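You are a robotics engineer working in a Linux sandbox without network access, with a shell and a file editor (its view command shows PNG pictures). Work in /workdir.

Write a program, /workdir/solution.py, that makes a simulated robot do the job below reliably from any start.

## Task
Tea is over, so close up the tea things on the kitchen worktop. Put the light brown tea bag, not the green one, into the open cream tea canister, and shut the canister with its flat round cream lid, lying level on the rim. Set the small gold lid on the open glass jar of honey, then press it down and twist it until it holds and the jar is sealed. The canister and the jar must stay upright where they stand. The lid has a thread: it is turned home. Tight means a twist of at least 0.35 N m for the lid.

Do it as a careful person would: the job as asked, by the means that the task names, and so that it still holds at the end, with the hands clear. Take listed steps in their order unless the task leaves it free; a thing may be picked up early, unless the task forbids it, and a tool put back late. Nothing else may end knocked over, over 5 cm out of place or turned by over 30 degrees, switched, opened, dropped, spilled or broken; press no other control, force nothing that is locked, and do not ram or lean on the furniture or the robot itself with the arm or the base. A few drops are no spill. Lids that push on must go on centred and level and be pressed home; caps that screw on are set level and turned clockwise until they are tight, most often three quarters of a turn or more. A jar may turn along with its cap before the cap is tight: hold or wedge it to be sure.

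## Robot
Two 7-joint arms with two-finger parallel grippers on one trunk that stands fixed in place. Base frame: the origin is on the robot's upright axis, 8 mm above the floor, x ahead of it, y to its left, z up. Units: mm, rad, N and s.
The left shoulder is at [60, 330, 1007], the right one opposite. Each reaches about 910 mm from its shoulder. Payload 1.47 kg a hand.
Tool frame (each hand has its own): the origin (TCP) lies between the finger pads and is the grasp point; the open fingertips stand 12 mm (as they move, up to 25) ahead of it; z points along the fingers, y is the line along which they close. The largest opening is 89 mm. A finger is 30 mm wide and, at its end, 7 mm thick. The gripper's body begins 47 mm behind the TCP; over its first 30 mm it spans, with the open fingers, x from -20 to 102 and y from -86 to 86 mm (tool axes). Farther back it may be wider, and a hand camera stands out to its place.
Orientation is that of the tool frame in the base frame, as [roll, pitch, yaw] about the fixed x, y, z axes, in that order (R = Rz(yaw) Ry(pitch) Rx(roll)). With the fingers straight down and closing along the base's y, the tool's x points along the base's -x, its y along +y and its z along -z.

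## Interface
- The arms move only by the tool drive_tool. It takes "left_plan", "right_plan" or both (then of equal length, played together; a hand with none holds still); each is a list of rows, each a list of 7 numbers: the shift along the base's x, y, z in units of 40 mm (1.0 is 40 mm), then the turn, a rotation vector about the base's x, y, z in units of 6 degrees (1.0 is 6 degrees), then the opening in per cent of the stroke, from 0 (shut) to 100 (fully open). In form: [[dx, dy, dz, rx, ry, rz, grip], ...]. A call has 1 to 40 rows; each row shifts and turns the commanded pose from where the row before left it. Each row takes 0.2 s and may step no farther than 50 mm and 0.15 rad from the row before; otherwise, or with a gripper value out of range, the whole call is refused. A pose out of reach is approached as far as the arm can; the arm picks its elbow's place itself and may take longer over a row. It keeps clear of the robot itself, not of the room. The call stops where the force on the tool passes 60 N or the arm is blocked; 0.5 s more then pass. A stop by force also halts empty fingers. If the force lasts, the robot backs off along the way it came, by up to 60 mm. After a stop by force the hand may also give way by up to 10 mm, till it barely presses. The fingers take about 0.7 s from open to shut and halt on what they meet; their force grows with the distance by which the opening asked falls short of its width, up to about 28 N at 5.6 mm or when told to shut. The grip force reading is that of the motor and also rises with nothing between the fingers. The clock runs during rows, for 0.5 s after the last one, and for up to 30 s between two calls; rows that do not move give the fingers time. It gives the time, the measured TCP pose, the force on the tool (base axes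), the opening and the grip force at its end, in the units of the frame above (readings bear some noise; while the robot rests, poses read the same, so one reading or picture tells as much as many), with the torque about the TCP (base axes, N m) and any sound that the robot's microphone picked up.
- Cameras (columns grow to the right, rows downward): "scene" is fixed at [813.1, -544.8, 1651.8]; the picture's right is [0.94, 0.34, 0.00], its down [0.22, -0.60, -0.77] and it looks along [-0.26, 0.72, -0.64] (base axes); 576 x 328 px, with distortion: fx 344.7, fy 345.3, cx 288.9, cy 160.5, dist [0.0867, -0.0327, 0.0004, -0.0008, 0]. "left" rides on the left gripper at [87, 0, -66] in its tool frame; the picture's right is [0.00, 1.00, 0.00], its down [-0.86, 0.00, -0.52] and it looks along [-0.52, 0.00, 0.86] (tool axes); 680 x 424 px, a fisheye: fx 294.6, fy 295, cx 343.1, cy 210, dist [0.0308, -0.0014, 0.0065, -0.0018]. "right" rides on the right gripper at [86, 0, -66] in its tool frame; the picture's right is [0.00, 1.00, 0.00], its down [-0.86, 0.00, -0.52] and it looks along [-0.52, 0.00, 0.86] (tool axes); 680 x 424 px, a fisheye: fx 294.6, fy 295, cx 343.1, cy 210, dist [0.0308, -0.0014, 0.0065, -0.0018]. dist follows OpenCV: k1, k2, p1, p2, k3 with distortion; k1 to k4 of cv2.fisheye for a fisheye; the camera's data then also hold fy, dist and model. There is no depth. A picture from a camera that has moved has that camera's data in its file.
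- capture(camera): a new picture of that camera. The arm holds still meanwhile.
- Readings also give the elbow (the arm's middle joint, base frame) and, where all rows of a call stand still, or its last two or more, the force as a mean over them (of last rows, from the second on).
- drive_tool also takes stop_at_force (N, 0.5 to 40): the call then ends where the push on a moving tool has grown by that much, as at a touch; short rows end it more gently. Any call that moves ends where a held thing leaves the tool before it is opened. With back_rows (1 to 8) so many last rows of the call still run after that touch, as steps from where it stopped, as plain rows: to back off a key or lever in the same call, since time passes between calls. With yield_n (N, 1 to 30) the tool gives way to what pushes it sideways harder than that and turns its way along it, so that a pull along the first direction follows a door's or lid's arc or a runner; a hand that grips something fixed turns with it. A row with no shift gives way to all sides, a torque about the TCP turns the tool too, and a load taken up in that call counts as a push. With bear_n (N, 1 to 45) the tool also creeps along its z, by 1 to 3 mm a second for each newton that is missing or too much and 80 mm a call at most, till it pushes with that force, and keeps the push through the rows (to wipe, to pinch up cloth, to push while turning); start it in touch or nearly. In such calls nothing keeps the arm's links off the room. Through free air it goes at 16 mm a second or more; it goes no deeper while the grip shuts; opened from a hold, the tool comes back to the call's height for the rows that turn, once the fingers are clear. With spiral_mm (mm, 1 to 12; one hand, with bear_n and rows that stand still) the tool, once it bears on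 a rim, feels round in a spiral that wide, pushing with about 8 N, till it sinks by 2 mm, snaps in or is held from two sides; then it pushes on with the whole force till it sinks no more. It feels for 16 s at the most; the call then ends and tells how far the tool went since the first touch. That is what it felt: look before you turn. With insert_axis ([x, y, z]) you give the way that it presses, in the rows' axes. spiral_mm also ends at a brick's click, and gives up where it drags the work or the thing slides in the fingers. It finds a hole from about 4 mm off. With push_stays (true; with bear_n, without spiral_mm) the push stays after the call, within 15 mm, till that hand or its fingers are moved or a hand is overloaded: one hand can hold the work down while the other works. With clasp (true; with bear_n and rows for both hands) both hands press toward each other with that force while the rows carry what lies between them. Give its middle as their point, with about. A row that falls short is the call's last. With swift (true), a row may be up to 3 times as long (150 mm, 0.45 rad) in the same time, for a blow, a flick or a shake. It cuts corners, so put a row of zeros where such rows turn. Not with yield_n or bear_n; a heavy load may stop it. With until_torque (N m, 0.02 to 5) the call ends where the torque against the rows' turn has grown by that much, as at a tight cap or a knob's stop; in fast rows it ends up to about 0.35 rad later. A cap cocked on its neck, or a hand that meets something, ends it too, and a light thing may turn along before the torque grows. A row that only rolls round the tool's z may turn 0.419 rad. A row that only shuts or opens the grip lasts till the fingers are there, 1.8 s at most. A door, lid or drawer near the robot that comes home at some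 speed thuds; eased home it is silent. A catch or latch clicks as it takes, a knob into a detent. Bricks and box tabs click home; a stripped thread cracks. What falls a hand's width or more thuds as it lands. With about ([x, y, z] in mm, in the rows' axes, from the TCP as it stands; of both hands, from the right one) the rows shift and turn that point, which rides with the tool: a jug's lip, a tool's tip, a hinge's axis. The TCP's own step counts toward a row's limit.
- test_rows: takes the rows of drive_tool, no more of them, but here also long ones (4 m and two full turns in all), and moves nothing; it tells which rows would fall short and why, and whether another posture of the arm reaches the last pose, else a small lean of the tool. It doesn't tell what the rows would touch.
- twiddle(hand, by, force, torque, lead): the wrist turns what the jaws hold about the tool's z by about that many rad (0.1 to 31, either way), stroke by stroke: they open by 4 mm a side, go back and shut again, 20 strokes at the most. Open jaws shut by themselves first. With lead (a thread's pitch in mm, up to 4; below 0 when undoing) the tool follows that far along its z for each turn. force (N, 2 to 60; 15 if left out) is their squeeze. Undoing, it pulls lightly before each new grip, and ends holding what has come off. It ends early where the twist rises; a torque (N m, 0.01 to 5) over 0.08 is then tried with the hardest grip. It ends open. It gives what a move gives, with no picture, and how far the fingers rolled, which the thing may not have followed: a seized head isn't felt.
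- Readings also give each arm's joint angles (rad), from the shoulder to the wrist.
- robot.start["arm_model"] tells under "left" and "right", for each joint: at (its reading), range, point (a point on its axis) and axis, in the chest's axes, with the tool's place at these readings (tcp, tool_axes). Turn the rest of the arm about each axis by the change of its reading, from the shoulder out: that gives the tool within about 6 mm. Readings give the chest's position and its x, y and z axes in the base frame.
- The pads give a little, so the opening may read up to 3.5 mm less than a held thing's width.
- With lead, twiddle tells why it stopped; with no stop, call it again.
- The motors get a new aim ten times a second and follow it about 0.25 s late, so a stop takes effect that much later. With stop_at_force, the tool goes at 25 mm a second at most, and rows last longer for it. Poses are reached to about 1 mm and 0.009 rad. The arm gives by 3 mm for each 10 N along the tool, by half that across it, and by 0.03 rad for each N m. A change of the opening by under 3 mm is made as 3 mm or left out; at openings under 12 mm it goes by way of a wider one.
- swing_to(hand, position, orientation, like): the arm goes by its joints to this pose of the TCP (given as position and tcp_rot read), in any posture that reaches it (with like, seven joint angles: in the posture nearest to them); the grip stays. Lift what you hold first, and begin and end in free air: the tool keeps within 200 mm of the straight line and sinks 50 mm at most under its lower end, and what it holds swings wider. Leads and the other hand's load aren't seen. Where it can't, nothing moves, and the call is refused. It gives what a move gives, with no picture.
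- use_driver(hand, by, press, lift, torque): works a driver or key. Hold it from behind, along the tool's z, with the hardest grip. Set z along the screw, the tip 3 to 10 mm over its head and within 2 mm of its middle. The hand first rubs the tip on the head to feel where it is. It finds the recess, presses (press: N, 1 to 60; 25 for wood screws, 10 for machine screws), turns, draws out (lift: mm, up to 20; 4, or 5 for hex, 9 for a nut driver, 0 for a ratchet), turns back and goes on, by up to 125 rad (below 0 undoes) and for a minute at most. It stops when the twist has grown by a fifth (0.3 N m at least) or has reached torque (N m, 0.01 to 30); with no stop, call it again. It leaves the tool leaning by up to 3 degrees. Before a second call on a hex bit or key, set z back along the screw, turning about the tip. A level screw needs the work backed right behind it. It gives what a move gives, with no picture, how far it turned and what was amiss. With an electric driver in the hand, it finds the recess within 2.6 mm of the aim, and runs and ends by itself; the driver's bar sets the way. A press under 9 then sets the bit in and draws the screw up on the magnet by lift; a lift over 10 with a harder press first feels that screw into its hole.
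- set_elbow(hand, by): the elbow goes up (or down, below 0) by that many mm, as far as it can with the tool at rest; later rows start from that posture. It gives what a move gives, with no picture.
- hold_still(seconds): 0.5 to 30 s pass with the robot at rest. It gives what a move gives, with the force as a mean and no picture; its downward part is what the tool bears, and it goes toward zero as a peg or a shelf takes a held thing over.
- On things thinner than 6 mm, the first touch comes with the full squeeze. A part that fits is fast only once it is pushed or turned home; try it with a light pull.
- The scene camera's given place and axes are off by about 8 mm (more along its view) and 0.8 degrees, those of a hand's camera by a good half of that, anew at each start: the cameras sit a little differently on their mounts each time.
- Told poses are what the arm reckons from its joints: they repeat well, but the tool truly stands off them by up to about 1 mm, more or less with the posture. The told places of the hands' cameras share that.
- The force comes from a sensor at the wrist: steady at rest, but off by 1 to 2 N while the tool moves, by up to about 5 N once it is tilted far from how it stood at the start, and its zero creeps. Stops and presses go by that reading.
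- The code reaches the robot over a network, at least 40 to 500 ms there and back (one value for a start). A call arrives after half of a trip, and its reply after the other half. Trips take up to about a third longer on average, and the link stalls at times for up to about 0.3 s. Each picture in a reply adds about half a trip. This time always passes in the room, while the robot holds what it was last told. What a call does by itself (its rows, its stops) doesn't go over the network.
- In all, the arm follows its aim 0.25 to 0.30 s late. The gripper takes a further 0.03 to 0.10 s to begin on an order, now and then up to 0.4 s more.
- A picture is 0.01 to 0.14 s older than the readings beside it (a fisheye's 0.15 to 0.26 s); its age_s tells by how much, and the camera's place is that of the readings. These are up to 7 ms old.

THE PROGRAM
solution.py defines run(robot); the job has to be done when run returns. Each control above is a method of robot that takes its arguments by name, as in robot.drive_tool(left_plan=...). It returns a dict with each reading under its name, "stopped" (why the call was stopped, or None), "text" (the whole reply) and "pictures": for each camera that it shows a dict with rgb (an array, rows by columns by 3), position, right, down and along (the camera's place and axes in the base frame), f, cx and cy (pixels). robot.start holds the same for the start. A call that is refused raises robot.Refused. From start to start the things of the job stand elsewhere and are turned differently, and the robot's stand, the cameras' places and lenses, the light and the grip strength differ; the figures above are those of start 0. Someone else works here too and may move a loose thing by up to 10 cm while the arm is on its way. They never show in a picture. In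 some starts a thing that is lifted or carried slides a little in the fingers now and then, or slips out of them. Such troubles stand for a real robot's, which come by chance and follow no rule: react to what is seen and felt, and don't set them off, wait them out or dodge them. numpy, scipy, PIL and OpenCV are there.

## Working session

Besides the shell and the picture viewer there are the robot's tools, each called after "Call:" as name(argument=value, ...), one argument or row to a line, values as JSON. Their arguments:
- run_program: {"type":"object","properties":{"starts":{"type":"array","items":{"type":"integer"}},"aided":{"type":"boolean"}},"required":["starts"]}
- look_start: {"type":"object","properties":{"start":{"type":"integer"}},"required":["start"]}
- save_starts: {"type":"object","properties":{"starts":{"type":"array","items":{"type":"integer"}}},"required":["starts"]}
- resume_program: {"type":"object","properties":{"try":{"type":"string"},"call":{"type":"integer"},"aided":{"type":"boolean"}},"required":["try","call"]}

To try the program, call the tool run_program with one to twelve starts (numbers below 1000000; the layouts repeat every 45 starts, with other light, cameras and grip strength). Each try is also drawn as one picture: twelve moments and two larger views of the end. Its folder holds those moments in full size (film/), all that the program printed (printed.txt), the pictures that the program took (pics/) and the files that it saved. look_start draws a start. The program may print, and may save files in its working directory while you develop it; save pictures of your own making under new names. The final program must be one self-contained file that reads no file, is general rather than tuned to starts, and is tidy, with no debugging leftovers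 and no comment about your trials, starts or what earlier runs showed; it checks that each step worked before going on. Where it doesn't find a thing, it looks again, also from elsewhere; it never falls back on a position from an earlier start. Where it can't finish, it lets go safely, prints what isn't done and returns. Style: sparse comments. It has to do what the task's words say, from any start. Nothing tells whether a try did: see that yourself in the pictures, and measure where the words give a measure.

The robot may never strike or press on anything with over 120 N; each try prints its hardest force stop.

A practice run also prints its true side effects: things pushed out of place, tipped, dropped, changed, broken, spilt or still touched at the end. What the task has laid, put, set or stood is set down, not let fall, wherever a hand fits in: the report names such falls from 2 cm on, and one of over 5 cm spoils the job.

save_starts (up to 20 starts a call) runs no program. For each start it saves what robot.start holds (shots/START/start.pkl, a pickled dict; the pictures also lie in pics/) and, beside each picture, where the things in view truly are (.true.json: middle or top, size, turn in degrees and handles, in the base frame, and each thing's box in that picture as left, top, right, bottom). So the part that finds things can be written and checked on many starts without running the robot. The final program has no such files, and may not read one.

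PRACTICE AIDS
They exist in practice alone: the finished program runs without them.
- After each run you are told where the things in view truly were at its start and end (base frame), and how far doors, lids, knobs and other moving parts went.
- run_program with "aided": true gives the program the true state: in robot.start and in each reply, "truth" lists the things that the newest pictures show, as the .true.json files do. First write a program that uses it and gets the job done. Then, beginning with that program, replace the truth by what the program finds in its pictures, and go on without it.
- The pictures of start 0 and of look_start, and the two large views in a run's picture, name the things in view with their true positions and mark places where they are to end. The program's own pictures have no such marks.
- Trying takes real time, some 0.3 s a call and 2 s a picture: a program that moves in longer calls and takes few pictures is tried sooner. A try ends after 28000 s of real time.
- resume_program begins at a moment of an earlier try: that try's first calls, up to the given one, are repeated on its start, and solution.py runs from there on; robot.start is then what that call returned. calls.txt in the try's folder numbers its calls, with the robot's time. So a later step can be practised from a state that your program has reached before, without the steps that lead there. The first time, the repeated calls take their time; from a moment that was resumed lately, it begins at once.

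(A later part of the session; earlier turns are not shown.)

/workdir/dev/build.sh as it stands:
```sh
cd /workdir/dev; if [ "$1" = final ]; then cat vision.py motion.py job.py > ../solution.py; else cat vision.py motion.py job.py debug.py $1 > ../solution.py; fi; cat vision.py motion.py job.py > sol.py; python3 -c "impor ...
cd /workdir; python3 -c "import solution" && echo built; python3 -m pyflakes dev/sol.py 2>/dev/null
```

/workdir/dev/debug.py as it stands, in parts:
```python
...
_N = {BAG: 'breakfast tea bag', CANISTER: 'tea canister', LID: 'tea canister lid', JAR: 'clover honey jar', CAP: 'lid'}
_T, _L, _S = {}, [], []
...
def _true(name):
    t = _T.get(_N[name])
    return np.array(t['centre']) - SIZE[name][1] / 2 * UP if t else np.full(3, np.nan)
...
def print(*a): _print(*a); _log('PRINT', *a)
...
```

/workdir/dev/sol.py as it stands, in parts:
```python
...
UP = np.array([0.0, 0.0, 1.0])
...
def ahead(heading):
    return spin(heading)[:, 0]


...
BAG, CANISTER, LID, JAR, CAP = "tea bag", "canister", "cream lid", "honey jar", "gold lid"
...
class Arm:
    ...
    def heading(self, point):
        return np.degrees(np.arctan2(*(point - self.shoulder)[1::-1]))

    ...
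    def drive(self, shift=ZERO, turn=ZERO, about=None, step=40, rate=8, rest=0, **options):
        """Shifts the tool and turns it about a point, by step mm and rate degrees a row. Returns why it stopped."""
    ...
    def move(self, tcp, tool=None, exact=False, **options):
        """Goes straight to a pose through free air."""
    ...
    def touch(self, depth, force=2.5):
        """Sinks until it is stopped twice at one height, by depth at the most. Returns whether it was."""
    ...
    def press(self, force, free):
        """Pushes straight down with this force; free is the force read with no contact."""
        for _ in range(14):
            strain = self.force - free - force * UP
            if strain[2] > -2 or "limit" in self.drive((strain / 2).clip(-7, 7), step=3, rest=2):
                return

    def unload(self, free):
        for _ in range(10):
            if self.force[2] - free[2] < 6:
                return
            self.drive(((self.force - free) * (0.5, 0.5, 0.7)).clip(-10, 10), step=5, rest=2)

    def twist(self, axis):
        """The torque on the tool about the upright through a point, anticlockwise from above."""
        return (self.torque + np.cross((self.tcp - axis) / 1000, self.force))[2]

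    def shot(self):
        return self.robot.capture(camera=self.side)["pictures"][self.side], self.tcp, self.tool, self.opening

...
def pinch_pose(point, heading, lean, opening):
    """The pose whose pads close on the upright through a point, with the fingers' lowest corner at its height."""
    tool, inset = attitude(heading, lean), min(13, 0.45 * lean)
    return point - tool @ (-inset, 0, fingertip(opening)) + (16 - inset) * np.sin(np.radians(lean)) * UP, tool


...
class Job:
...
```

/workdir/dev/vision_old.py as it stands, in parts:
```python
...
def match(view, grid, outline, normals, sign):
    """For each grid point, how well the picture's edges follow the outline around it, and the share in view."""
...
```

```bash
cd /workdir; cat dev/vision.py; cat dev/x3.py; cat dev/summ.py; cat dev/t_plan.py; cat dev/c2.py; cat dev/lg.py
```

```text
"""Closes up the tea things: tea bag into the canister, cream lid on, gold lid screwed onto the honey jar.

Lengths are in mm and angles in degrees. A thing's foot is the middle of its underside.
"""
from contextlib import suppress
from itertools import combinations, product

import cv2
import numpy as np
from scipy.spatial.distance import cdist
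from scipy.spatial.transform import Rotation

UP = np.array([0.0, 0.0, 1.0])
FLAT = np.array([1.0, 1.0, 0.0])
ZERO = np.zeros(3)


class Trouble(Exception):
    """A step did not work."""


def unit(v):
    return v / np.linalg.norm(v, axis=-1, keepdims=True)


def apart(a, b):
    return np.linalg.norm((a - b) * FLAT, axis=-1)


def spin(degrees, axis=UP):
    return Rotation.from_rotvec(degrees * np.asarray(axis, float), degrees=True).as_matrix()


def ahead(heading):
    return spin(heading)[:, 0]


def fingertip(opening):
    """How far the fingertips stand ahead of the TCP."""
    return np.sqrt(55 ** 2 - (opening / 2 - 9) ** 2) - 30.44


BAG, CANISTER, LID, JAR, CAP = "tea bag", "canister", "cream lid", "honey jar", "gold lid"
SIZE = {BAG: (32, 7), CANISTER: (50, 135), LID: (50, 26), JAR: (34, 113), CAP: (29, 15)}  # radius, height
RING = np.array([ahead(a) for a in range(0, 360, 5)])
SIDES = np.repeat(RING[::18], 15, axis=0)
SQUARE = 22.3 * SIDES + np.tile(np.linspace(-19, 19, 15), 4)[:, None] * np.cross(UP, SIDES)

# Outline, its outward normals, its height over the foot, and 1 if brighter inside, -1 if darker, 0 if either.
EDGES = {
    BAG: [(SQUARE, SIDES, 5, 0)],
    CANISTER: [(48.3 * RING, RING, 135, 1), (45.5 * RING, RING, 135, -1)],
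    LID: [(49.5 * RING, RING, 21, 1)],
    JAR: [(29.2 * RING, RING, 96.5, 1), (24.7 * RING, RING, 96.5, -1)],
    CAP: [(28.6 * RING, RING, 15, 1)],
}
CORNERS = {LID: [(46, 26), (49.7, 22), (49.8, 11.3)], CAP: [(27, 15), (28.7, 13), (29, 0)]}  # radius, height
LEAST_SCORE = {BAG: 0.45, CANISTER: 0.36, LID: 0.55, JAR: 0.33, CAP: 0.55}
LEAST_SHARE = {BAG: 0.7, CANISTER: 0.36, LID: 0.55, JAR: 0.42, CAP: 0.62}

# Silhouette edges of a finger, from the middle of its pad's front edge.
FINGER_EDGES = [
    ((16, 2.5, -1.4), (16, 5.9, -1.4)),
    ((16, 6.86, -2), (16, 6.86, -11)),
    ((-12, 0, -0.24), (11, 0, -0.24)),
    ((-14.5, 0, -28), (-14.5, 0, -2)),
    ((8.1, 13.75, -12), (8.1, 13.75, -29)),
]


# ---------------------------------------------------------------- seeing

class View:
    """A hand camera's picture. mount corrects the camera's told pose: a shift and a turn in its own axes."""

    def __init__(self, picture, tcp, tool, opening, mount=None):
        self.lens, self.tcp, self.tool, self.opening = picture, tcp, tool, opening
        self.rgb = cv2.GaussianBlur(np.float32(picture["rgb"]), (0, 0), 0.6)
        self.eye = np.array(picture["position"], float)
        self.axes = np.array([picture[k] for k in ("right", "down", "along")], float).T
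        self.free = np.zeros(self.rgb.shape[:2], np.float32)
        cv2.circle(self.free[3:-50], (int(picture["cx"]), int(picture["cy"])), int(1.1 * picture["f"]), 1, -1)
        if mount is not None:
            self.eye, self.axes = self.eye + self.axes @ mount[:3], self.axes @ spin(1, mount[3:])
            self.hide_fingers()
        room = np.log(self.rgb[::4, ::4][self.free[::4, ::4] > 0] + 30)
        warmth = room[:, 0] - room[:, 2]
        self.wood = np.median(room[warmth >= np.percentile(warmth, 80)], axis=0)

    def hide_fingers(self):
        plate, knuckle = [(-1, 1), (8, 1), (15, -12), (15, -40), (-1, -40)], [(5, -36), (45, -55), (45, -70), (-10, -70)]
        for side, part in product((1, -1), (plate, knuckle)):
            corners = [(x, side * (self.opening / 2 + y), fingertip(self.opening) + z)
                       for x in (-16, 16) for y, z in part]
            pixels = self.project(self.tcp + corners @ self.tool.T)
            cv2.fillConvexPoly(self.free, cv2.convexHull(np.int32(pixels)), 0)

    def project(self, points):
        q = (points - self.eye) @ self.axes
        r = np.hypot(q[..., 0], q[..., 1]) + 1e-9
        t = np.minimum(np.arctan2(r, q[..., 2]), 1.5)
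        s = t * np.polyval([*self.lens["dist"][3::-1], 1], t * t) / r
        return q[..., :2] * s[..., None] * (self.lens["f"], self.lens["fy"]) + (self.lens["cx"], self.lens["cy"])

    def sample(self, pixels):
        """The colours at a 2D array of pixels, and which of them show the room."""
        pixels = np.float32(pixels)
        return (cv2.remap(self.rgb, pixels, None, cv2.INTER_LINEAR),
                cv2.remap(self.free, pixels, None, cv2.INTER_NEAREST))

    def rectify(self, grid):
        rgb, free = self.sample(self.project(grid))
        return np.log(rgb + 30), free

    def tint(self, centre, reach):
        """A patch's log colour against the worktop's wood, its unevenness and the share of it in view."""
        image, free = self.rectify(plane(centre, reach, reach / 6))
        patch = image[free == free.max()]
        return np.median(patch, axis=0) - self.wood, patch[:, 1].std(), free.mean()


def plane(centre, reach, cell):
    steps = np.arange(-reach, reach + 0.1, cell)
    return centre + np.stack(np.meshgrid(steps, steps, 0), -1)[:, :, 0]


def fit(views, trace, start, spread, reaches=(5, 3, 2)):
    """Fits the numbers from which trace(numbers, view) gives edges (points, tangents, signs) to the pictures.

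    Returns them with each picture's share of edge points that lie on an edge.
    """
    numbers = np.array(start, float)
    for reach in reaches:
        marks = [nearest_edges(view, *trace(numbers, view), reach) for view in views]

        def misses(x):
            return np.array([((view.project(trace(x, view)[0]) - goals) * normals).sum(1)
                             for view, (goals, normals, _, _) in zip(views, marks)])

        strength, seen = (np.array([mark[i] for mark in marks]) for i in (2, 3))
        for _ in range(4):
            miss = misses(numbers)
            trust = strength / np.hypot(1, 4 * miss / reach)
            slopes = [((misses(numbers + d) - miss) * trust).ravel() / 1e-3 for d in 1e-3 * np.eye(len(numbers))]
            numbers -= np.linalg.lstsq(np.vstack([np.transpose(slopes), np.diag(1 / np.array(spread))]),
                                       np.r_[(miss * trust).ravel(), (numbers - start) / spread], rcond=None)[0]
    return numbers, (strength * (np.abs(misses(numbers)) < 1.3)).sum(1) / np.maximum(seen.sum(1), 24)


def nearest_edges(view, points, tangents, signs, reach):
    """For each edge point: the picture's edge across from it, the normal, that edge's strength, whether in view."""
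    offsets = np.arange(-reach - 1, reach + 1.01, 0.1)
    pixels = view.project(points)
    normals = unit(view.project(points + 0.1 * tangents) - pixels + 1e-9)[:, ::-1] * (-1, 1)
    rgb, free = view.sample(pixels[:, None] + normals[:, None] * offsets[:, None])
    drop = -np.gradient(cv2.GaussianBlur(rgb, (31, 1), 5), 0.1, axis=1)
    edge = np.where(signs[:, None], signs[:, None] * drop[..., 1], np.sqrt((drop ** 2).mean(2))).clip(0)
    edge *= (edge >= np.roll(edge, 1, 1)) & (edge > np.roll(edge, -1, 1)) & (np.abs(offsets) <= reach)
    best = (edge * np.exp(-(offsets / reach) ** 2)).argmax(1)
    seen = free.min(1)
    return pixels + normals * offsets[best, None], normals, seen * (edge[range(len(best)), best] / 4).clip(0, 1), seen


def calibrate(shots):
    """Finds how the camera sits on its mount from the outlines of the fingers."""
    views = [View(*shot) for shot in shots]
    tcp = np.mean([(v.tcp - v.eye) @ v.axes for v in views], axis=0)
    tool = np.mean([v.axes.T @ v.tool for v in views], axis=0)
    finger = np.vstack([np.linspace(a, b, 9) for a, b in FINGER_EDGES])
    along = np.repeat([unit(np.subtract(a, b)) for a, b in FINGER_EDGES], 9, axis=0)

    def trace(mount, view):
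        points = finger + (0, view.opening / 2, fingertip(view.opening))
        points, tangents = np.vstack([points, points * (1, -1, 1)]), np.vstack([along, along * (-1, 1, -1)])
        to_room = spin(1, mount[3:]) @ view.axes.T
        return view.eye + (tcp + points @ tool.T - mount[:3]) @ to_room, tangents @ tool.T @ to_room, -np.ones(90)

    shifts, contrast = np.array(list(product(range(-12, 13), range(-12, 13), range(-24, 25, 2))), float), 0
    for view in views:
        points, tangents, signs = trace(np.zeros(6), view)
        normals = nearest_edges(view, points, tangents, signs, 1)[1]
        pixels = view.project(points - (shifts @ view.axes.T)[:, None])
        outside, inside = (view.sample(pixels + d * normals)[0].sum(2) + 30 for d in (2, -2))
        contrast += np.log(outside / inside).clip(-0.7, 0.7).mean(1)
    mount, shares = fit(views, trace, [*shifts[contrast.argmax()], 0, 0, 0], [9, 9, 9, 0.7, 0.7, 0.7], (4, 2, 1.5))
    if shares.mean() < 0.5:
        raise Trouble("a hand camera does not show its fingers")
    return mount


def worktop_height(pairs):
    """The height of the plane on which pairs of pictures agree best."""
    def agreement(height):
        total = 0
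        for pair in pairs:
            grid = plane(pair[0].eye * FLAT + (150, 0, height), 330, 3)
            (a, free_a), (b, free_b) = (view.rectify(grid) for view in pair)
            a, b = (np.tanh(30 * (cv2.GaussianBlur(i, (0, 0), 1) - cv2.GaussianBlur(i, (0, 0), 3))) for i in (a, b))
            total += ((a * b).sum(2) * free_a * free_b).sum()
        return total

    rough = max(range(760, 1060, 8), key=agreement)
    return max(range(rough - 6, rough + 7, 2), key=agreement)


def edge_field(view, grid):
    """Edge directions on a plane, as complex numbers with and without the sense of the edge, and what is in view."""
    image, free = view.rectify(grid)
    image = cv2.GaussianBlur(image, (0, 0), 0.7)
    slope = (cv2.Sobel(image, -1, 1, 0) + 1j * cv2.Sobel(image, -1, 0, 1)) / 8
    signed, unsigned = slope[..., 1], (slope ** 2).mean(2)
    return free * signed / (np.abs(signed) + 0.015), free * unsigned / (np.abs(unsigned) + 0.015 ** 2), free


def along_outline(field, outline, weights):
    """For each cell, the weighted mean of a field over an outline (in cells) around it."""
    half = int(np.abs(outline).max()) + 2
    kernel = np.zeros((2 * half + 1,) * 2, np.complex64)
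    np.add.at(kernel, tuple(np.rint(outline[:, 1::-1]).astype(int).T + half), weights / len(outline))
    return sum(cv2.filter2D(np.float32(part(field)), -1, part(kernel).copy(), borderType=cv2.BORDER_CONSTANT)
               for part in (np.real, np.imag))


def candidates(views, name, centre, reach, cell=2.0):
    """Yields the likeliest places (score, foot, yaw) of a thing that stands at the centre's height."""
    grid = plane(centre, reach + SIZE[name][0], cell)
    yaws = np.arange(0, 90, 7.5) if name == BAG else [0]
    total, weight = np.zeros((2, len(yaws), *grid.shape[:2]))
    for view, (outline, normals, height, sign) in product(views, EDGES[name]):
        signed, unsigned, free = edge_field(view, grid + height * UP)
        steep = unit(view.eye - grid)[..., 2] ** 4
        for i, yaw in enumerate(yaws):
            cells, outward = outline @ spin(yaw).T / cell, normals @ spin(yaw).T @ (1, 1j, 0)
            score, seen = along_outline(unsigned, cells, outward ** 2), along_outline(free, cells, 1)
            if sign:
                score = (score + along_outline(signed, cells, -sign * outward)) / 2
            total[i] += steep * seen * score
            weight[i] += steep * seen * np.maximum(seen, 0.8) + 0.02 / len(views)
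    scores = total / weight
    for _ in range(12):
        i, row, column = np.unravel_index(scores.argmax(), scores.shape)
        if scores[i, row, column] < LEAST_SCORE[name]:
            return
        yield scores[i, row, column], grid[row, column], yaws[i]
        scores[:, apart(grid, grid[row, column]) < 15] = -1


def lid_edges(name, foot, axes, eye):
    """The outline of a lid's chamfered disc as seen from eye."""
    local, (radius, height) = (eye - foot) @ axes, CORNERS[name][1]
    corner = np.digitize(np.degrees(np.arctan2(RING @ local - radius, local[2] - height)), (-45, 0))
    radius, height = np.array(CORNERS[name])[corner].T
    return foot + (radius[:, None] * RING + height[:, None] * UP) @ axes.T, np.cross(UP, RING) @ axes.T


def edges(name, foot, axes, view):
    if name in CORNERS:  # the gold lid mirrors the hand, so it may be darker than what lies around it
        return *lid_edges(name, foot, axes, view.eye), np.full(len(RING), int(name == LID))
    parts = [(foot + (outline + height * UP) @ axes.T, np.cross(UP, normals) @ axes.T, np.full(len(outline), sign))
             for outline, normals, height, sign in EDGES[name]]
    return [np.concatenate(p) for p in zip(*parts)]


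def refine(views, name, foot, yaw, play=3.0):
    """Foot, yaw and edge shares of an upright thing; play is how freely its height may change."""
    x, shares = fit(views, lambda x, view: edges(name, x[:3], spin(x[3]), view),
                    [*foot, yaw], [10, 10, play, 10 if name == BAG else 0.01])
    return x[:3], x[3], shares


def colour_fits(view, name, foot):
    height, reach = {BAG: (6, 12), CANISTER: (134, 26), LID: (26, 26), JAR: (58, 15), CAP: (15, 15)}[name]
    (red, green, blue), uneven, seen = view.tint(foot + height * UP, reach)
    return seen > 0.7 and {BAG: green > 0.15 and blue - green > 0.15 and 0.008 < uneven < 0.06,
                           CANISTER: green > -0.45 and blue - green > 0,
                           LID: green > 0.25 and blue - green > 0.15 and uneven < 0.06,
                           JAR: green < 0.1 and red - green > -0.22,
                           CAP: green > 0.08 and blue - green < 0.6 and uneven < 0.12}[name]


def stands_out(view, foot, yaw):
    """Whether a square differs from its surroundings on most of its sides."""
    (inside, outside), _ = view.rectify(foot + 5 * UP + np.array([SQUARE - 4 * SIDES, SQUARE + 4 * SIDES]) @ spin(yaw).T)
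    return np.percentile(np.linalg.norm(inside - outside, axis=1), 30) > 0.08


def detect(views, name, centre, reach):
    """All that has a thing's shape and colour near centre: (quality, foot, yaw), the best first."""
    found = []
    for score, foot, yaw in candidates(views, name, centre, reach):
        top = foot + SIZE[name][1] * UP
        steep = sorted(views, key=lambda view: -unit(view.eye - foot)[2] * view.tint(top, 20)[2])[:3]
        if any(colour_fits(view, name, foot) for view in steep[:2]):
            foot, yaw, shares = refine(steep, name, foot, yaw, 3 if len(steep) > 1 else 0.3)
            if shares.max() > LEAST_SHARE[name] and (name != BAG or stands_out(steep[shares.argmax()], foot, yaw)):
                found.append((score * shares.max(), foot, yaw))
    return sorted(found, key=lambda item: -item[0])


def fit_tilted(views, name, foot, axes, about, spread):
    """Foot, axes and edge share of a thing that may have shifted and tilted (in its own axes) about a point."""
    def pose(x):
        turn = spin(1, axes[:, :2] @ x[3:])
        return about + turn @ (foot - about) + axes @ x[:3], turn @ axes

    x, shares = fit(views, lambda x, view: edges(name, *pose(x), view), np.zeros(5), spread, (8, 5, 3, 2))
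    return *pose(x), shares.mean()


def floor_hue(view, foot):
    """How red and dark the inside of the canister is, place by place."""
    grid = plane(foot + 6 * UP, 44, 1)
    hue = view.rectify(grid)[0] @ np.float32([1, -1.3, 0])
    return cv2.GaussianBlur(hue, (0, 0), 2.5)[apart(grid, foot) < 39]

def _run(robot):
    job = Job(robot)
    job.find_things()
    print(job.accomplish(job.set_on_gold_lid, job.gold_lid_is_on) and job.accomplish(job.tighten_gold_lid, job.jar_is_sealed), job.twist)
    job.let_go()
import sys,re,glob,numpy as np
# one line per event for every start of a run
for r in sorted(glob.glob(f'/workdir/runs/{sys.argv[1]}_start*'),key=lambda s:int(s.split('start')[1])):
    L=open(r+'/log.txt').read().split('\n');out=[];first={};cur={};prev={}
    def P(n): return np.array(eval(cur[n].split('/')[0]))
    def A(n,k=1): return float(cur[n].split('/')[k])
    f=lambda v:'('+','.join('%.0f'%x for x in v)+')'
    for i,l in enumerate(L):
        try:
            if l.startswith('SHOT'):
                cur=dict(re.findall(r'([a-z][a-z ]+):(\[[^]]*\]/\S+)',l))
                for n in cur: first.setdefault(n,(P(n),A(n)))
            elif l.startswith('CALL look_into') and 'False' not in l: out.append('hue '+l.split()[-1])
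            elif l.startswith('CALL cream_lid_is_on'): out.append('lid '+l.split()[-1][0]);out[-1]+=f" rel{f(P('cream lid')-P('canister'))}t{A('cream lid',2):.0f} can{f((P('canister')-first['canister'][0])[:2])}"
            elif l.startswith('CALL gold_lid_is_on'): out.append('cap '+l.split()[-1][0]);out[-1]+=f" rel{f(P('gold lid')-P('honey jar'))}t{A('gold lid',2):.0f} y{(A('gold lid')-A('honey jar'))%360:.0f} jar{f((P('honey jar')-first['honey jar'][0])[:2])}{(A('honey jar')-first['honey jar'][1]+180)%360-180:.0f}"
            elif l.startswith('CALL feel'): out.append(re.sub(r'\s+',' ',l[14:]))
            elif l.startswith('CALL plan'): out.append('plan '+re.sub(r'array|\s','',l[15:]))
            elif l.startswith('CALL make_stroke'):
                w=l.split()[2]
                if out[-1].startswith('s') and abs(int(out[-1].split(':')[1]))<12: out.pop()
                out.append('s'+w)
            elif l.startswith('CALL wring'): out.append('w'+l.split()[2])
            elif l.startswith('PRINT'): out.append(f'[{i}]'+l[6:70])
            elif re.match(r'(STILL|NOTE) .* False',l): out.append(f'[{i}]'+l[0]+'!'+l.split(' False')[0].split()[-1])
            elif l.startswith('HELD'):
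                e=np.array(l.split('err')[1].strip(' []').split(),float);s=float(l.split('share')[1].split()[0]);t=l.split('tilt')[1].split()[:2]
                if np.abs(e).max()>2.2 or s<.6 or abs(abs(float(t[0]))-float(t[1]))>2: out.append(f'[{i}]H {l[5:13]} s{s} t{t[0]}/{t[1]} e{f(e)}')
        except (KeyError,ValueError): pass
    try: out.append(f"END lid{f(P('cream lid')-P('canister'))}t{A('cream lid',2):.0f} can{f((P('canister')-first['canister'][0])[:2])}")
    except KeyError: pass
    print(r.split('start')[1]+':',' | '.join(out))
from sol import *
import pickle,json,glob,time
np.set_printoptions(precision=0,suppress=True)
class R:Refused=Exception
for k in range(45):
    T={}
    for f in glob.glob(f'../shots/{k}/pics/*.true.json'):
        d=json.load(open(f));d=d if isinstance(d,list) else d.get('things',d)
        for t in d:T[t['name']]=t
    R.start=pickle.load(open(f'../shots/{k}/start.pkl','rb'));j=Job(R)
    for n,m in (JAR,'clover honey jar'),(CANISTER,'tea canister'):j.foot[n]=np.array(T[m]['centre'][:2]+T[m]['foot_top_z'][:1])
    j.foot[LID]=j.foot[CANISTER]+127*UP;j.level=j.foot[JAR][2];a=min(j.arms,key=lambda a:apart(a.shoulder,j.foot[JAR]));o=j.arms[a is j.arms[0]];t=time.time();p=j.plan_hold(a,o);J=j.foot[JAR]
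    print(k,a.side[0],'%.0f %.0f'%(apart(J,a.shoulder),apart(J,o.shoulder)),p and (round(apart(p[0],J)),round(p[0][2]-J[2]),round(np.degrees(np.arctan2(p[1][1,2],p[1][0,2]))-o.heading(J)),np.array(p[2])-[0,a.heading(J),a.heading(J)]),end=' | ')
import sys,pickle,glob,cv2,numpy as np
import data
from sol import *
from mont import mont
np.set_printoptions(precision=2,suppress=True,linewidth=200)
TN={BAG:data.B,CANISTER:data.C,LID:data.N,JAR:data.J,CAP:data.G}
def load(run):
    m=data.load(run if run.startswith('/') else '/workdir/runs/'+run)
    for i,e in enumerate(m): e['i']=i;e['run']=run.split('/')[-1]
    return m
def view(e): return View(e['cam'],e['p'],e['R'],e['opening'],e['mount'])
def true(e,n): return np.array(e['truth'][TN[n]]['centre'],float)-SIZE[n][1]/2*UP
def crop(v,P,mm,size,curves=()):
    u=v.project(np.array(P,float));half=mm*295/np.linalg.norm(P-v.eye);S=size/2/half
    A=np.array([[S,0,size/2-u[0]*S],[0,S,size/2-u[1]*S]])
    im=cv2.warpAffine(v.lens['rgb'][:,:,::-1],A,(size,size),flags=cv2.INTER_CUBIC)
    for k,cu in enumerate(curves):
        for x,y in v.project(cu)@A[:,:2].T+A[:,2]: cv2.circle(im,(int(round(x)),int(round(y))),1,[(255,128,0),(0,0,255),(0,255,0)][k%3],-1)
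    return im
def runs(*pats): return [r for p in pats for r in sorted(glob.glob('/workdir/runs/'+p+'*'),key=lambda s:(s.split('_start')[0],int(s.split('start')[1].split('_')[0])))]
import sys,re
# usage: lg.py run pattern [things]  -- prints the log lines whose call chain matches, with shots between them
run,pat=sys.argv[1],sys.argv[2]
L=open(f'/workdir/runs/{run}/log.txt').read().split('\n')
idx=[i for i,l in enumerate(L) if re.search(pat,l)]
a,b=idx[0]-int(sys.argv[3]) if len(sys.argv)>3 else idx[0],idx[-1]+(int(sys.argv[4]) if len(sys.argv)>4 else 0)
last={}
for i,l in enumerate(L):
    if l.startswith('SHOT'):
        d=dict(re.findall(r'([a-z][a-z ]+):(\[[^]]*\]/\S+)',l))
        l='SHOT '+l.split()[1]+' '+' '.join(f'{k}:{v}' for k,v in d.items() if last.get(k)!=v).replace('.0','').replace(', ',',');last=d
    if a<=i<=b:
        l=re.sub(r' q \[[^]]*\]','',l);l=re.sub(r'^([lr] \w+(<\w+)?)\S*',r'\1',l);l=re.sub(r'\s+',' ',l).replace('[ ','[').replace(' ]',']').replace('): the force on the tool changed by as muc','TOUCH')
        print(i,l)
```

Call:
resume_program(
  try="028_start91",
  call=156,
  aided=true,
)

```text
start 91: the program ran to its end; ended at 359 s after 68 calls; force stops 0; side effects: none; picture: runs/033_start91/film.png
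truly, at the start (base frame, mm): breakfast tea bag middle [615.0, -384.0, 914.0], turned -50.0 degrees; tea canister middle [715.0, -470.0, 978.0], turned -50.0 degrees; tea canister lid middle [750.0, -310.0, 924.0], turned -50.0 degrees; clover honey jar middle [504.0, -610.0, 967.0], turned 160.0 degrees
truly, at the end (base frame, mm): breakfast tea bag middle [615.0, -384.0, 914.0], turned -50.0 degrees; tea canister middle [715.0, -470.0, 978.0], turned -50.0 degrees; tea canister lid middle [750.0, -310.0, 924.0], turned -50.0 degrees; clover honey jar middle [518.0, -632.0, 967.0], turned 40.0 degrees; lid middle [518.0, -632.0, 1020.0], turned -62.0 degrees
10 o-2.2 G17 P9 d11.3 T0.04 t0 y280 | o-3.3 G24 P22 d12.8 T0.00 t0 y276 | o-6.9 G28 P28 d15.7 T0.13 t0 y268 | [ 9.1 -1.4  0. ]
12 o-3.1 G11 P12 d12.9 T0.02 t1 y264 | o-3.6 G27 P22 d13.0 T-0.00 t0 y264 | o-3.6 G26 P29 d13.6 T0.14 t0 y264 | [ 6.1 -2.1  0. ]
13.5 o-3.6 G11 P10 d15.4 T0.03 t0 y264 | o-3.6 G26 P21 d15.7 T0.01 t0 y264 | o-4.8 G24 P27 d16.2 T0.07 t0 y264 | [ 7.1 -3.8  0. ]
15 o-0.6 G18 P9 d15.2 T-0.00 t0 y260 | o-1.1 G28 P20 d14.6 T0.01 t0 y260 | o-1.5 G28 P25 d15.5 T0.05 t0 y260 | [ 5.5 -4.8  0. ]
```

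Call:
resume_program(
  try="028_start37",
  call=146,
  aided=true,
)

```text
start 37: the program ran to its end; ended at 340 s after 58 calls; force stops 0; side effects: none; picture: runs/034_start37/film.png
truly, at the start (base frame, mm): breakfast tea bag middle [578.0, -369.0, 919.0], turned -47.0 degrees; tea canister middle [681.0, -450.0, 983.0], turned -47.0 degrees; tea canister lid middle [708.0, -288.0, 928.0], turned -47.0 degrees; clover honey jar middle [496.0, -667.0, 972.0], turned -79.0 degrees
truly, at the end (base frame, mm): breakfast tea bag middle [578.0, -369.0, 919.0], turned -47.0 degrees; tea canister middle [681.0, -450.0, 983.0], turned -47.0 degrees; tea canister lid middle [708.0, -288.0, 928.0], turned -47.0 degrees; clover honey jar middle [512.0, -699.0, 972.0], turned -155.0 degrees
10 o-3.0 G13 P10 d10.8 T-0.02 t0 y167 | o-4.2 G23 P21 d11.8 T-0.01 t0 y161 | o-20.6 G0 P5 d28.7 T-0.01 t0 y155 | [13.1 -3.8  0. ]
12 o-3.2 G11 P9 d12.7 T-0.01 t0 y155 | o-4.0 G24 P21 d13.1 T-0.05 t0 y154 | o-4.8 G22 P24 d16.2 T0.07 t0 y155 | [ 7.5 -3.   0. ]
13.5 o-1.6 G16 P9 d13.3 T0.01 t0 y150 | o-1.6 G26 P20 d13.0 T-0.00 t0 y150 | o-2.0 G25 P27 d13.3 T0.12 t0 y150 | [ 8.6 -6.   0. ]
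15 o-3.1 G14 P10 d15.8 T0.02 t0 y149 | o-3.9 G24 P20 d16.4 T-0.02 t0 y149 | o-19.5 G0 P0 d28.4 T0.02 t2 y148 | [ 5.5 -2.   0. ]
```

```bash
cd /workdir/dev; python3 t_plan.py
```

```text
0 r 732 771 (10, 66, -30, array([65., 60.,  5.])) | 1 r 525 1040 None | 2 l 707 728 (10, 66, 40, array([ 65., -25., -70.])) | 3 r 651 703 (10, 66, -20, array([55., 75., 20.])) | 4 r 688 857 (10, 66, -20, array([65., 75., 20.])) | 5 r 714 877 (10, 66, -30, array([65., 65., 10.])) | 6 r 619 786 (10, 46, 10, array([ 15., -20., -70.])) | 7 l 678 724 (10, 66, 40, array([ 65., -20., -75.])) | 8 r 760 814 (10, 66, -40, array([65., 55.,  0.])) | 9 r 729 771 (10, 66, -30, array([65., 60.,  5.])) | 10 r 696 800 (10, 66, -20, array([65., 70., 15.])) | 11 r 638 793 (10, 66, -30, array([55., 70., 15.])) | 12 r 729 806 (10, 66, -30, array([65., 60.,  5.])) | 13 r 714 751 (10, 66, -40, array([55., 60.,  5.])) | 14 r 708 778 (10, 66, -20, array([65., 70., 15.])) | 15 r 721 857 (10, 66, -30, array([65., 65., 10.])) | 16 r 563 780 (10, 46, 10, array([  5., -20., -75.])) | 17 r 624 750 (10, 66, -10, array([65., 75., 20.])) | 18 r 633 856 (10, 46, 10, array([ 15., -15., -65.])) | 19 r 547 733 (10, 46, 10, array([  5., -20., -75.])) | 20 r 544 735 (10, 46, 10, array([  5., -20., -75.])) | 21 r 773 848 (10, 66, -20, array([65., 55.,  5.])) | 22 r 691 813 (10, 66, -20, array([65., 70., 15.])) | 23 r 826 858 (10, 66, -40, array([ 65.,  40., -15.])) | 24 r 804 868 (10, 66, -40, array([ 65.,  45., -10.])) | 25 r 623 738 (10, 66, -10, array([65., 75., 20.])) | 26 r 505 758 (10, 46, 10, array([  5., -20., -75.])) | 27 r 605 865 (10, 66, 0, array([  5., -10., -65.])) | 28 r 540 813 (10, 46, 10, array([  5., -15., -70.])) | 29 r 678 850 (10, 66, -20, array([65., 75., 20.])) | 30 r 733 895 (10, 66, -30, array([65.,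 65., 10.])) | 31 r 869 940 (34, 66, -10, array([75., 35.,  5.])) | 32 r 661 750 (10, 66, -40, array([45., 70., 15.])) | 33 r 824 916 (14, 66, -20, array([65., 45., 10.])) | 34 r 758 875 (10, 66, -30, array([65., 60.,  5.])) | 35 r 697 902 (10, 66, -20, array([65., 70., 15.])) | 36 r 703 707 (10, 66, -20, array([65., 65., 10.])) | 37 r 551 1088 None | 38 r 627 734 (10, 66, -10, array([65., 75., 20.])) | 39 r 629 799 (10, 66, -30, array([55., 70., 15.])) | 40 r 803 834 (10, 66, -40, array([ 65.,  45., -10.])) | 41 r 677 805 (10, 66, -20, array([65., 70., 15.])) | 42 l 686 732 (10, 66, 40, array([ 75., -15., -70.])) | 43 r 623 771 (10, 46, 10, array([ 15., -20., -70.])) | 44 r 770 791 (10, 66, -40, array([65., 55.,  0.])) | 
```

```bash
cd /workdir/dev; grep -n "BEAR_DOWN\|Manner" job_v24.py; sed -n '/def tighten_gold_lid/,/def jar_is_sealed/p' job_v24.py; cat x2.py; ls ../runs | tr '\n' ' '
```

```text
18:Manner = namedtuple("Manner", "height opening push twist most_turn")
19:TWO_HANDED = Manner(height=3.5, opening=68, push=8, twist=0.5, most_turn=720)
20:RUN_DOWN = Manner(height=4.5, opening=68, push=12, twist=0.1, most_turn=270)
21:BEAR_DOWN = Manner(height=26, opening=39, push=54, twist=0.5, most_turn=200)
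468:            return self.screw(arm, stroke, BEAR_DOWN)
490:                if not turned or manner is BEAR_DOWN:
515:        if not (arm.touch(16, 4) if manner is BEAR_DOWN else abs(arm.jaws(0) - 57) < 4):
518:        if manner is BEAR_DOWN or arm.drive(ZERO, -angle * UP, axis, rate=3, until_torque=min(manner.twist, 0.2)):
    def tighten_gold_lid(self):
        arm = self.arm_for(JAR)
        other = self.arms[arm is self.arms[0]]
        plan = self.plan_hold(arm, other)
        if plan is None:
            stroke = self.widest_stroke(arm, range(5, 66, 5), lambda pose: True)[1]
            if stroke is None:
                raise Trouble("there is no room to turn the gold lid")
            if not self.twist:
                self.screw(arm, stroke, RUN_DOWN)
            return self.screw(arm, stroke, BEAR_DOWN)
        tcp, tool, stroke = plan
        behind = tcp - 65 * facing(tool)[:, 0]
        self.withdraw(arm)
        other.grip = 89
        other.travel(behind, tool, self.crossing + 10, step=25)
        try:
            other.drive(tcp - other.tcp, step=5, stop_at_force=6)
            if abs(other.jaws(0) - 67) > 5:
                raise Trouble("the other hand missed the jar")
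            self.screw(arm, stroke, TWO_HANDED)
        finally:
            arm.travel(*arm.lookout(), self.crossing + 40)
            other.jaws(89)
            other.move(behind, tool, step=15)

    def screw(self, arm, stroke, manner):
        """Turns the gold lid stroke by stroke until it takes the twist aimed at, or the twist stops growing."""
        lean, start, end = stroke
        arm.grip, twists = manner.opening, []
        try:
            for turned in np.arange(0, manner.most_turn, start - end):
                if not turned or manner is BEAR_DOWN:
                    axis = self.sight_gold_lid(arm, start, lean) + manner.height * UP
                tcp, tool = pinch_pose(axis, start, lean, 57)
                arm.move(tcp, tool, exact=True, step=8)
                finished = self.make_stroke(arm, axis, min(start - end, manner.most_turn - turned), manner, twists)
                arm.move(arm.tcp * FLAT + tcp * UP, exact=True)
                if finished:
                    return
                arm.drive(turn=turn_between(arm.tool, tool) * UP, about=axis)
        finally:
            self.twist = max([self.twist, *twists])
            arm.jaws(manner.opening)
            arm.move(arm.tcp + 40 * UP, step=10)

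    def sight_gold_lid(self, arm, heading, lean):
        """Hovers over the jar and returns where the gold lid's foot will be when it is home."""
        arm.travel(*pinch_pose(self.foot[JAR] + 145 * UP, heading, lean, 57), self.crossing + 40, step=25)
        foot, _, shares = refine([arm.look()], CAP, self.foot[CAP], 0, 0.5)
        if shares[0] > 0.5 and apart(foot, self.foot[JAR]) < 8:
            self.foot[CAP], self.foot[JAR] = foot, foot * FLAT + self.foot[JAR] * UP
        return self.foot[JAR] + CAP_SEAT * UP

    def make_stroke(self, arm, axis, angle, manner, twists):
        """One clockwise stroke: briskly while the lid runs free, then in small steps whose twists are recorded."""
        tool, free, idle = arm.tool, arm.force, arm.twist(axis)
        if not (arm.touch(16, 4) if manner is BEAR_DOWN else abs(arm.jaws(0) - 57) < 4):
            raise Trouble("the fingers missed the gold lid")
        arm.press(manner.push, free)
        if manner is BEAR_DOWN or arm.drive(ZERO, -angle * UP, axis, rate=3, until_torque=min(manner.twist, 0.2)):
            arm.press(manner.push, arm.tool @ tool.T @ free)
            for _ in range(int((angle + turn_between(tool, arm.tool)[2]) / 1.5)):
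                strain = arm.force - arm.tool @ tool.T @ free - manner.push * UP
                arm.drive((0.4 * strain).clip(-8, 8), -1.5 * UP, axis, rest=2)
                twists.append(arm.twist(axis) - idle)
                if turned_home(twists, manner.twist):
                    break
        arm.unload(free)
        arm.jaws(manner.opening)
        return turned_home(twists, manner.twist)

    def jar_is_sealed(self):

def _run(robot):
    job = Job(robot); arm = job.arms[1]; arm.mount = np.zeros(6)
    for t in robot.start['truth']: _T[t['name']] = t
    for a in job.arms: a.unfold(0)
    arm.move(*arm.lookout(-40)); arm.shot()
    axis = _true(JAR) + 125 * UP; own = arm.heading(axis); arm.grip = 44
    arm.move(*pinch_pose(axis + 30 * UP, own, 10, 57)); arm.shot(); axis = _true(JAR) + 125 * UP
    arm.move(*pinch_pose(axis, own, 10, 57), exact=True)
    free, idle, tool = arm.force, arm.twist(axis), arm.tool
    arm.touch(30, 4); arm.press(50, free); out = []; p0 = arm.tcp
    for k in range(12):
        strain = arm.force - arm.tool @ tool.T @ free - 52 * UP
        arm.drive((0.3 * strain).clip(-8, 8), -1.5 * UP, axis, rest=2); out.append(1000 * (arm.twist(axis + arm.tcp - p0) - idle) / (arm.force - free)[2])
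    print('table mm', np.round(np.mean(out[4:]), 1), np.round(np.std(out[4:]), 1)); arm.unload(free); arm.move(arm.tcp + 50 * UP)
    arm.grip = 70
    for h in (170, 50, 20):
        arm.shot(); c = _true(CAP); arm.move(*pinch_pose(c + h * UP, arm.heading(c), 5, 57))
    arm.shot(); c = _true(CAP)
    for h in (20, 9): arm.move(*pinch_pose(c + h * UP, arm.heading(c), 5, 57), exact=True)
    free = arm.force; arm.jaws(0); z = arm.tcp[2]; out = []
    while arm.tcp[2] > z - 5 and arm.force[2] < 52:
        arm.drive((0.3 * (arm.force - free)) * FLAT - 2.5 * UP, rest=2); out.append('%.0f/%.1f' % ((arm.force - free)[2], z - arm.tcp[2]))
    print('pad', *out[-6:], robot.hold_still(seconds=0.5)['right_gripper_force']); arm.unload(free); arm.jaws(70); arm.move(arm.tcp + 200 * UP)
004_start0 005_start0 006_start0 006_start2 006_start3 007_start2 007_start3 008_start0 009_start0 010_start1 010_start2 011_start0 011_start2 011_start4 011_start5 011_start6 011_start7 012_start2 012_start6 012_start7 013_start2 013_start4 013_start7 014_start2 014_start4 014_start7 015_start2 015_start5 015_start6 016_start2 016_start5 016_start6 016_start8 017_start0 018_start0 018_start4 018_start7 019_start0 019_start1 019_start2 019_start21 019_start26 019_start28 019_start3 019_start4 019_start5 019_start6 019_start7 019_start8 020_start12 020_start16 020_start17 020_start19 020_start23 020_start27 020_start31 020_start33 020_start34 020_start37 020_start40 020_start44 021_start0 021_start19 021_start2 021_start6 022_start1 022_start2 022_start31 022_start6 023_start1 023_start2 023_start21 023_start31 023_start6 023_start7 024_start1 024_start2 024_start21 024_start31 024_start6 024_start7 025_start1 026_start1 026_start127 026_start136 026_start172 026_start37 026_start46 026_start82 026_start91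 027_start1 028_start17 028_start23 028_start31 028_start33 028_start37 028_start42 028_start46 028_start91 029_start91 030_start37 031_start91 032_start37 033_start91 034_start37 
```

```bash
cd /workdir/dev; cat > x2.py <<'E'

def _run(robot):
    job = Job(robot); arm = job.arms[1]; arm.mount = np.zeros(6)
    arm.shot()
    axis = _true(JAR) + 125 * UP; own = arm.heading(axis); arm.grip = 39
    arm.move(*pinch_pose(axis + 30 * UP, own, 3, 57)); arm.shot(); axis = _true(JAR) + 125 * UP; j0 = _true(JAR)
    arm.move(*pinch_pose(axis, own, 3, 57), exact=True)
    free, idle, tool = arm.force, arm.twist(axis), arm.tool
    arm.touch(30, 4); arm.press(45, free); out = []; p0 = arm.tcp
    for k in range(10):
        strain = arm.force - arm.tool @ tool.T @ free - 48 * UP
        arm.drive((0.3 * strain).clip(-8, 8), -1.5 * UP, axis, rest=2); out.append(1000 * (arm.twist(axis + arm.tcp - p0) - idle) / (arm.force - free)[2])
    arm.shot(); print('table mm', np.round(out, 1), (_T[_N[CAP]]['yaw'] - _T[_N[JAR]]['yaw']) % 360); out = []
    side = ahead(own + 90)
    for k in range(8):
        strain = arm.force - free - 45 * UP
        arm.drive(0.3 * strain * UP + 2 * side, rest=2); f = arm.force - free; out.append(100 * f @ side / f[2])
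    arm.shot(); print('mu', np.round(out), _true(JAR) - j0, _T[_N[JAR]]['tilt'])
    arm.unload(free); arm.move(arm.tcp + 50 * UP)
E
sh build.sh x2.py
```

```text
built
```

Call:
resume_program(
  try="028_start37",
  call=146,
  aided=true,
)

```text
start 37: the program ran to its end; ended at 319 s after 44 calls; force stops 0; side effects: none; picture: runs/035_start37/film.png
truly, at the start (base frame, mm): breakfast tea bag middle [578.0, -369.0, 919.0], turned -47.0 degrees; tea canister middle [681.0, -450.0, 983.0], turned -47.0 degrees; tea canister lid middle [708.0, -288.0, 928.0], turned -47.0 degrees; clover honey jar middle [496.0, -667.0, 972.0], turned -79.0 degrees
truly, at the end (base frame, mm): breakfast tea bag middle [578.0, -369.0, 919.0], turned -47.0 degrees; tea canister middle [681.0, -450.0, 983.0], turned -47.0 degrees; tea canister lid middle [708.0, -288.0, 928.0], turned -47.0 degrees; clover honey jar middle [498.0, -659.0, 972.0], turned -131.0 degrees; lid middle [498.0, -659.0, 1025.0], turned 27.0 degrees
table mm [3.1 3.5 3.9 4.5 4.6 5.5 5.3 5.5 4.2 5.5] 158.0
mu [ -5. -10. -14. -17. -16. -16. -18. -16.] [4. 7. 0.] 0
```

Call:
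resume_program(
  try="028_start91",
  call=156,
  aided=true,
)

```text
start 91: the program ran to its end; ended at 326 s after 44 calls; force stops 0; side effects: none; picture: runs/036_start91/film.png
truly, at the start (base frame, mm): breakfast tea bag middle [615.0, -384.0, 914.0], turned -50.0 degrees; tea canister middle [715.0, -470.0, 978.0], turned -50.0 degrees; tea canister lid middle [750.0, -310.0, 924.0], turned -50.0 degrees; clover honey jar middle [504.0, -610.0, 967.0], turned 160.0 degrees
truly, at the end (base frame, mm): breakfast tea bag middle [615.0, -384.0, 914.0], turned -50.0 degrees; tea canister middle [715.0, -470.0, 978.0], turned -50.0 degrees; tea canister lid middle [750.0, -310.0, 924.0], turned -50.0 degrees; clover honey jar middle [506.0, -596.0, 967.0], turned 108.0 degrees; lid middle [506.0, -596.0, 1020.0], turned 22.0 degrees
table mm [2.2 2.1 2.9 3.5 3.4 3.5 3.7 4.4 4.4 4.6] 274.0
mu [ -5.  -9. -12. -10. -13. -10. -12. -12.] [7. 8. 0.] 0
```

```bash
cd /workdir/dev; cat > flips.py <<'E'
import sys,re,glob,numpy as np,collections
C=collections.Counter();N=0
for p in sys.argv[1:]:
  for r in sorted(glob.glob(f'/workdir/runs/{p}*/log.txt')):
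    prev={};N+=1
    for l in open(r):
        m=re.match(r'([lr]) (\S+) p \[([^]]*)\].* q \[([^]]*)\]',l)
        if not m: continue
        q=np.array(m[4].split(),float);P=np.array(m[3].split(),float);s=m[1]
        if s in prev and abs(q[0])>2 and abs(prev[s][0][0])<=2:
            C[(s,m[2][:44],'fromlook' if prev[s][1][2]>1210 else 'q%.0f'%prev[s][0][0])]+=1
        prev[s]=q,P
print(N)
for k,v in C.most_common(): print(v,*k)
E
python3 flips.py 020 021 022 023 024 028; grep -m12 "^r" ../runs/028_start33/log.txt | sed 's/ F .* q / q /' | cut -c1-170
```

```text
22
8 l move<survey<find<set_on_gold_lid<guarded<acc fromlook
7 l move<travel<tighten_gold_lid<guarded<accompl fromlook
3 r move<travel<sight_gold_lid<g<screw<tighten_g q-2
2 r move<travel<bring<put_in_tea_bag<guarded<acc q-2
2 r move<travel<views_of<is_on<gold_lid_is_on<g< fromlook
2 r move<travel<views_of<find<reach_for<pick<set q-2
2 r move<ease_on<set_on_gold_lid<guarded<accompl q-2
2 l move<travel<withdraw<arm_for<set_on_gold_lid q-2
1 l move<travel<tighten_gold_lid<run<run fromlook
1 r move<travel<views_of<find<reach_for<pinch_li q-2
1 r move<roll_off_rim<lay_on_cream_lid<guarded<a q-2
1 r move<travel<views_of<is_on<cream_lid_is_on<g q-2
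1 r move<push_down<feel_lid<g<jar_is_sealed<g<gu q-2
1 l move<travel<withdraw<arm_for<set_on_gold_lid q-0
1 l move<travel<withdraw<let_go<run<run q-2
1 l move<travel<views_of<find<reach_for<pinch_li q1
1 l move<pinch_lid<lay_on_cream_lid<guarded<acco q2
1 r move<travel<withdraw<let_go<guarded<accompli q-0
1 r move<travel<reach_for<pick<set_on_gold_lid<g q-2
1 r move<travel<bring<set_on_gold_lid<guarded<ac q-0
1 r move<travel<withdraw<tighten_gold_lid<guarde q-2
1 r move<travel<tighten_gold_lid<guarded<accompl q-1
1 l move<travel<screw<tighten_gold_lid<guarded<a fromlook
r move<find_things<run p [ 494.8 -213.1 1216.8] d [-0.2  0.5 -0.2] q [-0.5 -0.8  0.5  2.3  0.7  0.8 -0.5] 
r move<find_things<run p [ 493.8 -447.  1217.1] d [  -1.  -233.9    0.3] q [-0.8 -0.7  0.4  2.3  0.6  0.7 -0.4] 
r move<find_things<run p [ 510.4 -329.2 1217.5] d [ 16.6 117.8   0.4] q [-0.6 -0.7  0.4  2.3  0.6  0.7 -0.4] 
r move<travel<views_of<find<set_on_gold_lid<guarde p [ 834.2 -200.1 1116.1] d [ 323.8  129.1 -101.4] q [-0.3  0.8  0.8  1.  -0.6  0.9  0.1] 
r move<travel<views_of<find<set_on_gold_lid<guarde p [ 814.5 -133.1 1118.5] d [-19.7  67.    2.4] q [-0.   0.8  0.7  0.8 -0.6  1.1  0.2] 
r move<travel<views_of<find<reach_for<pick<set_on_ p [ 712.2 -290.3 1117.2] d [-102.3 -157.2   -1.3] q [-0.8  0.3  1.   1.6 -0.2  0.7  0. ] 
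r move<travel<views_of<find<reach_for<pick<set_on_ p [ 700.2 -221.1 1118.4] d [-12.   69.2   1.2] q [-0.7  0.2  0.9  1.7 -0.3  0.7  0.2] 
r move<travel<reach_for<pick<set_on_gold_lid<guard p [ 736.5 -215.6 1116.6] d [36.3  5.5 -1.8] q [-0.6  0.2  0.8  1.8 -0.5  0.2  0.4] 
r move<travel<reach_for<pick<set_on_gold_lid<guard p [ 737.3 -214.3  976.1] d [   0.8    1.3 -140.5] q [ 0.1  0.4 -0.1  1.8 -1.3 -0.2  1.2] 
r reach_for<pick<set_on_gold_lid<guarded<accomplis p [ 736.6 -214.8  939.9] d [ -0.7  -0.5 -36.2] q [ 0.6  0.6 -0.7  1.9 -1.1 -0.4  1.2] 
r move<reach_for<pick<set_on_gold_lid<guarded<acco p [ 736.3 -216.   936.9] d [-0.3 -1.2 -3. ] q [ 0.6  0.6 -0.7  1.9 -1.1 -0.4  1.2] 
r move<reach_for<pick<set_on_gold_lid<guarded<acco p [ 735.8 -214.7  936.7] d [-0.5  1.3 -0.2] q [ 0.6  0.6 -0.7  1.9 -1.  -0.4  1.2] 
```

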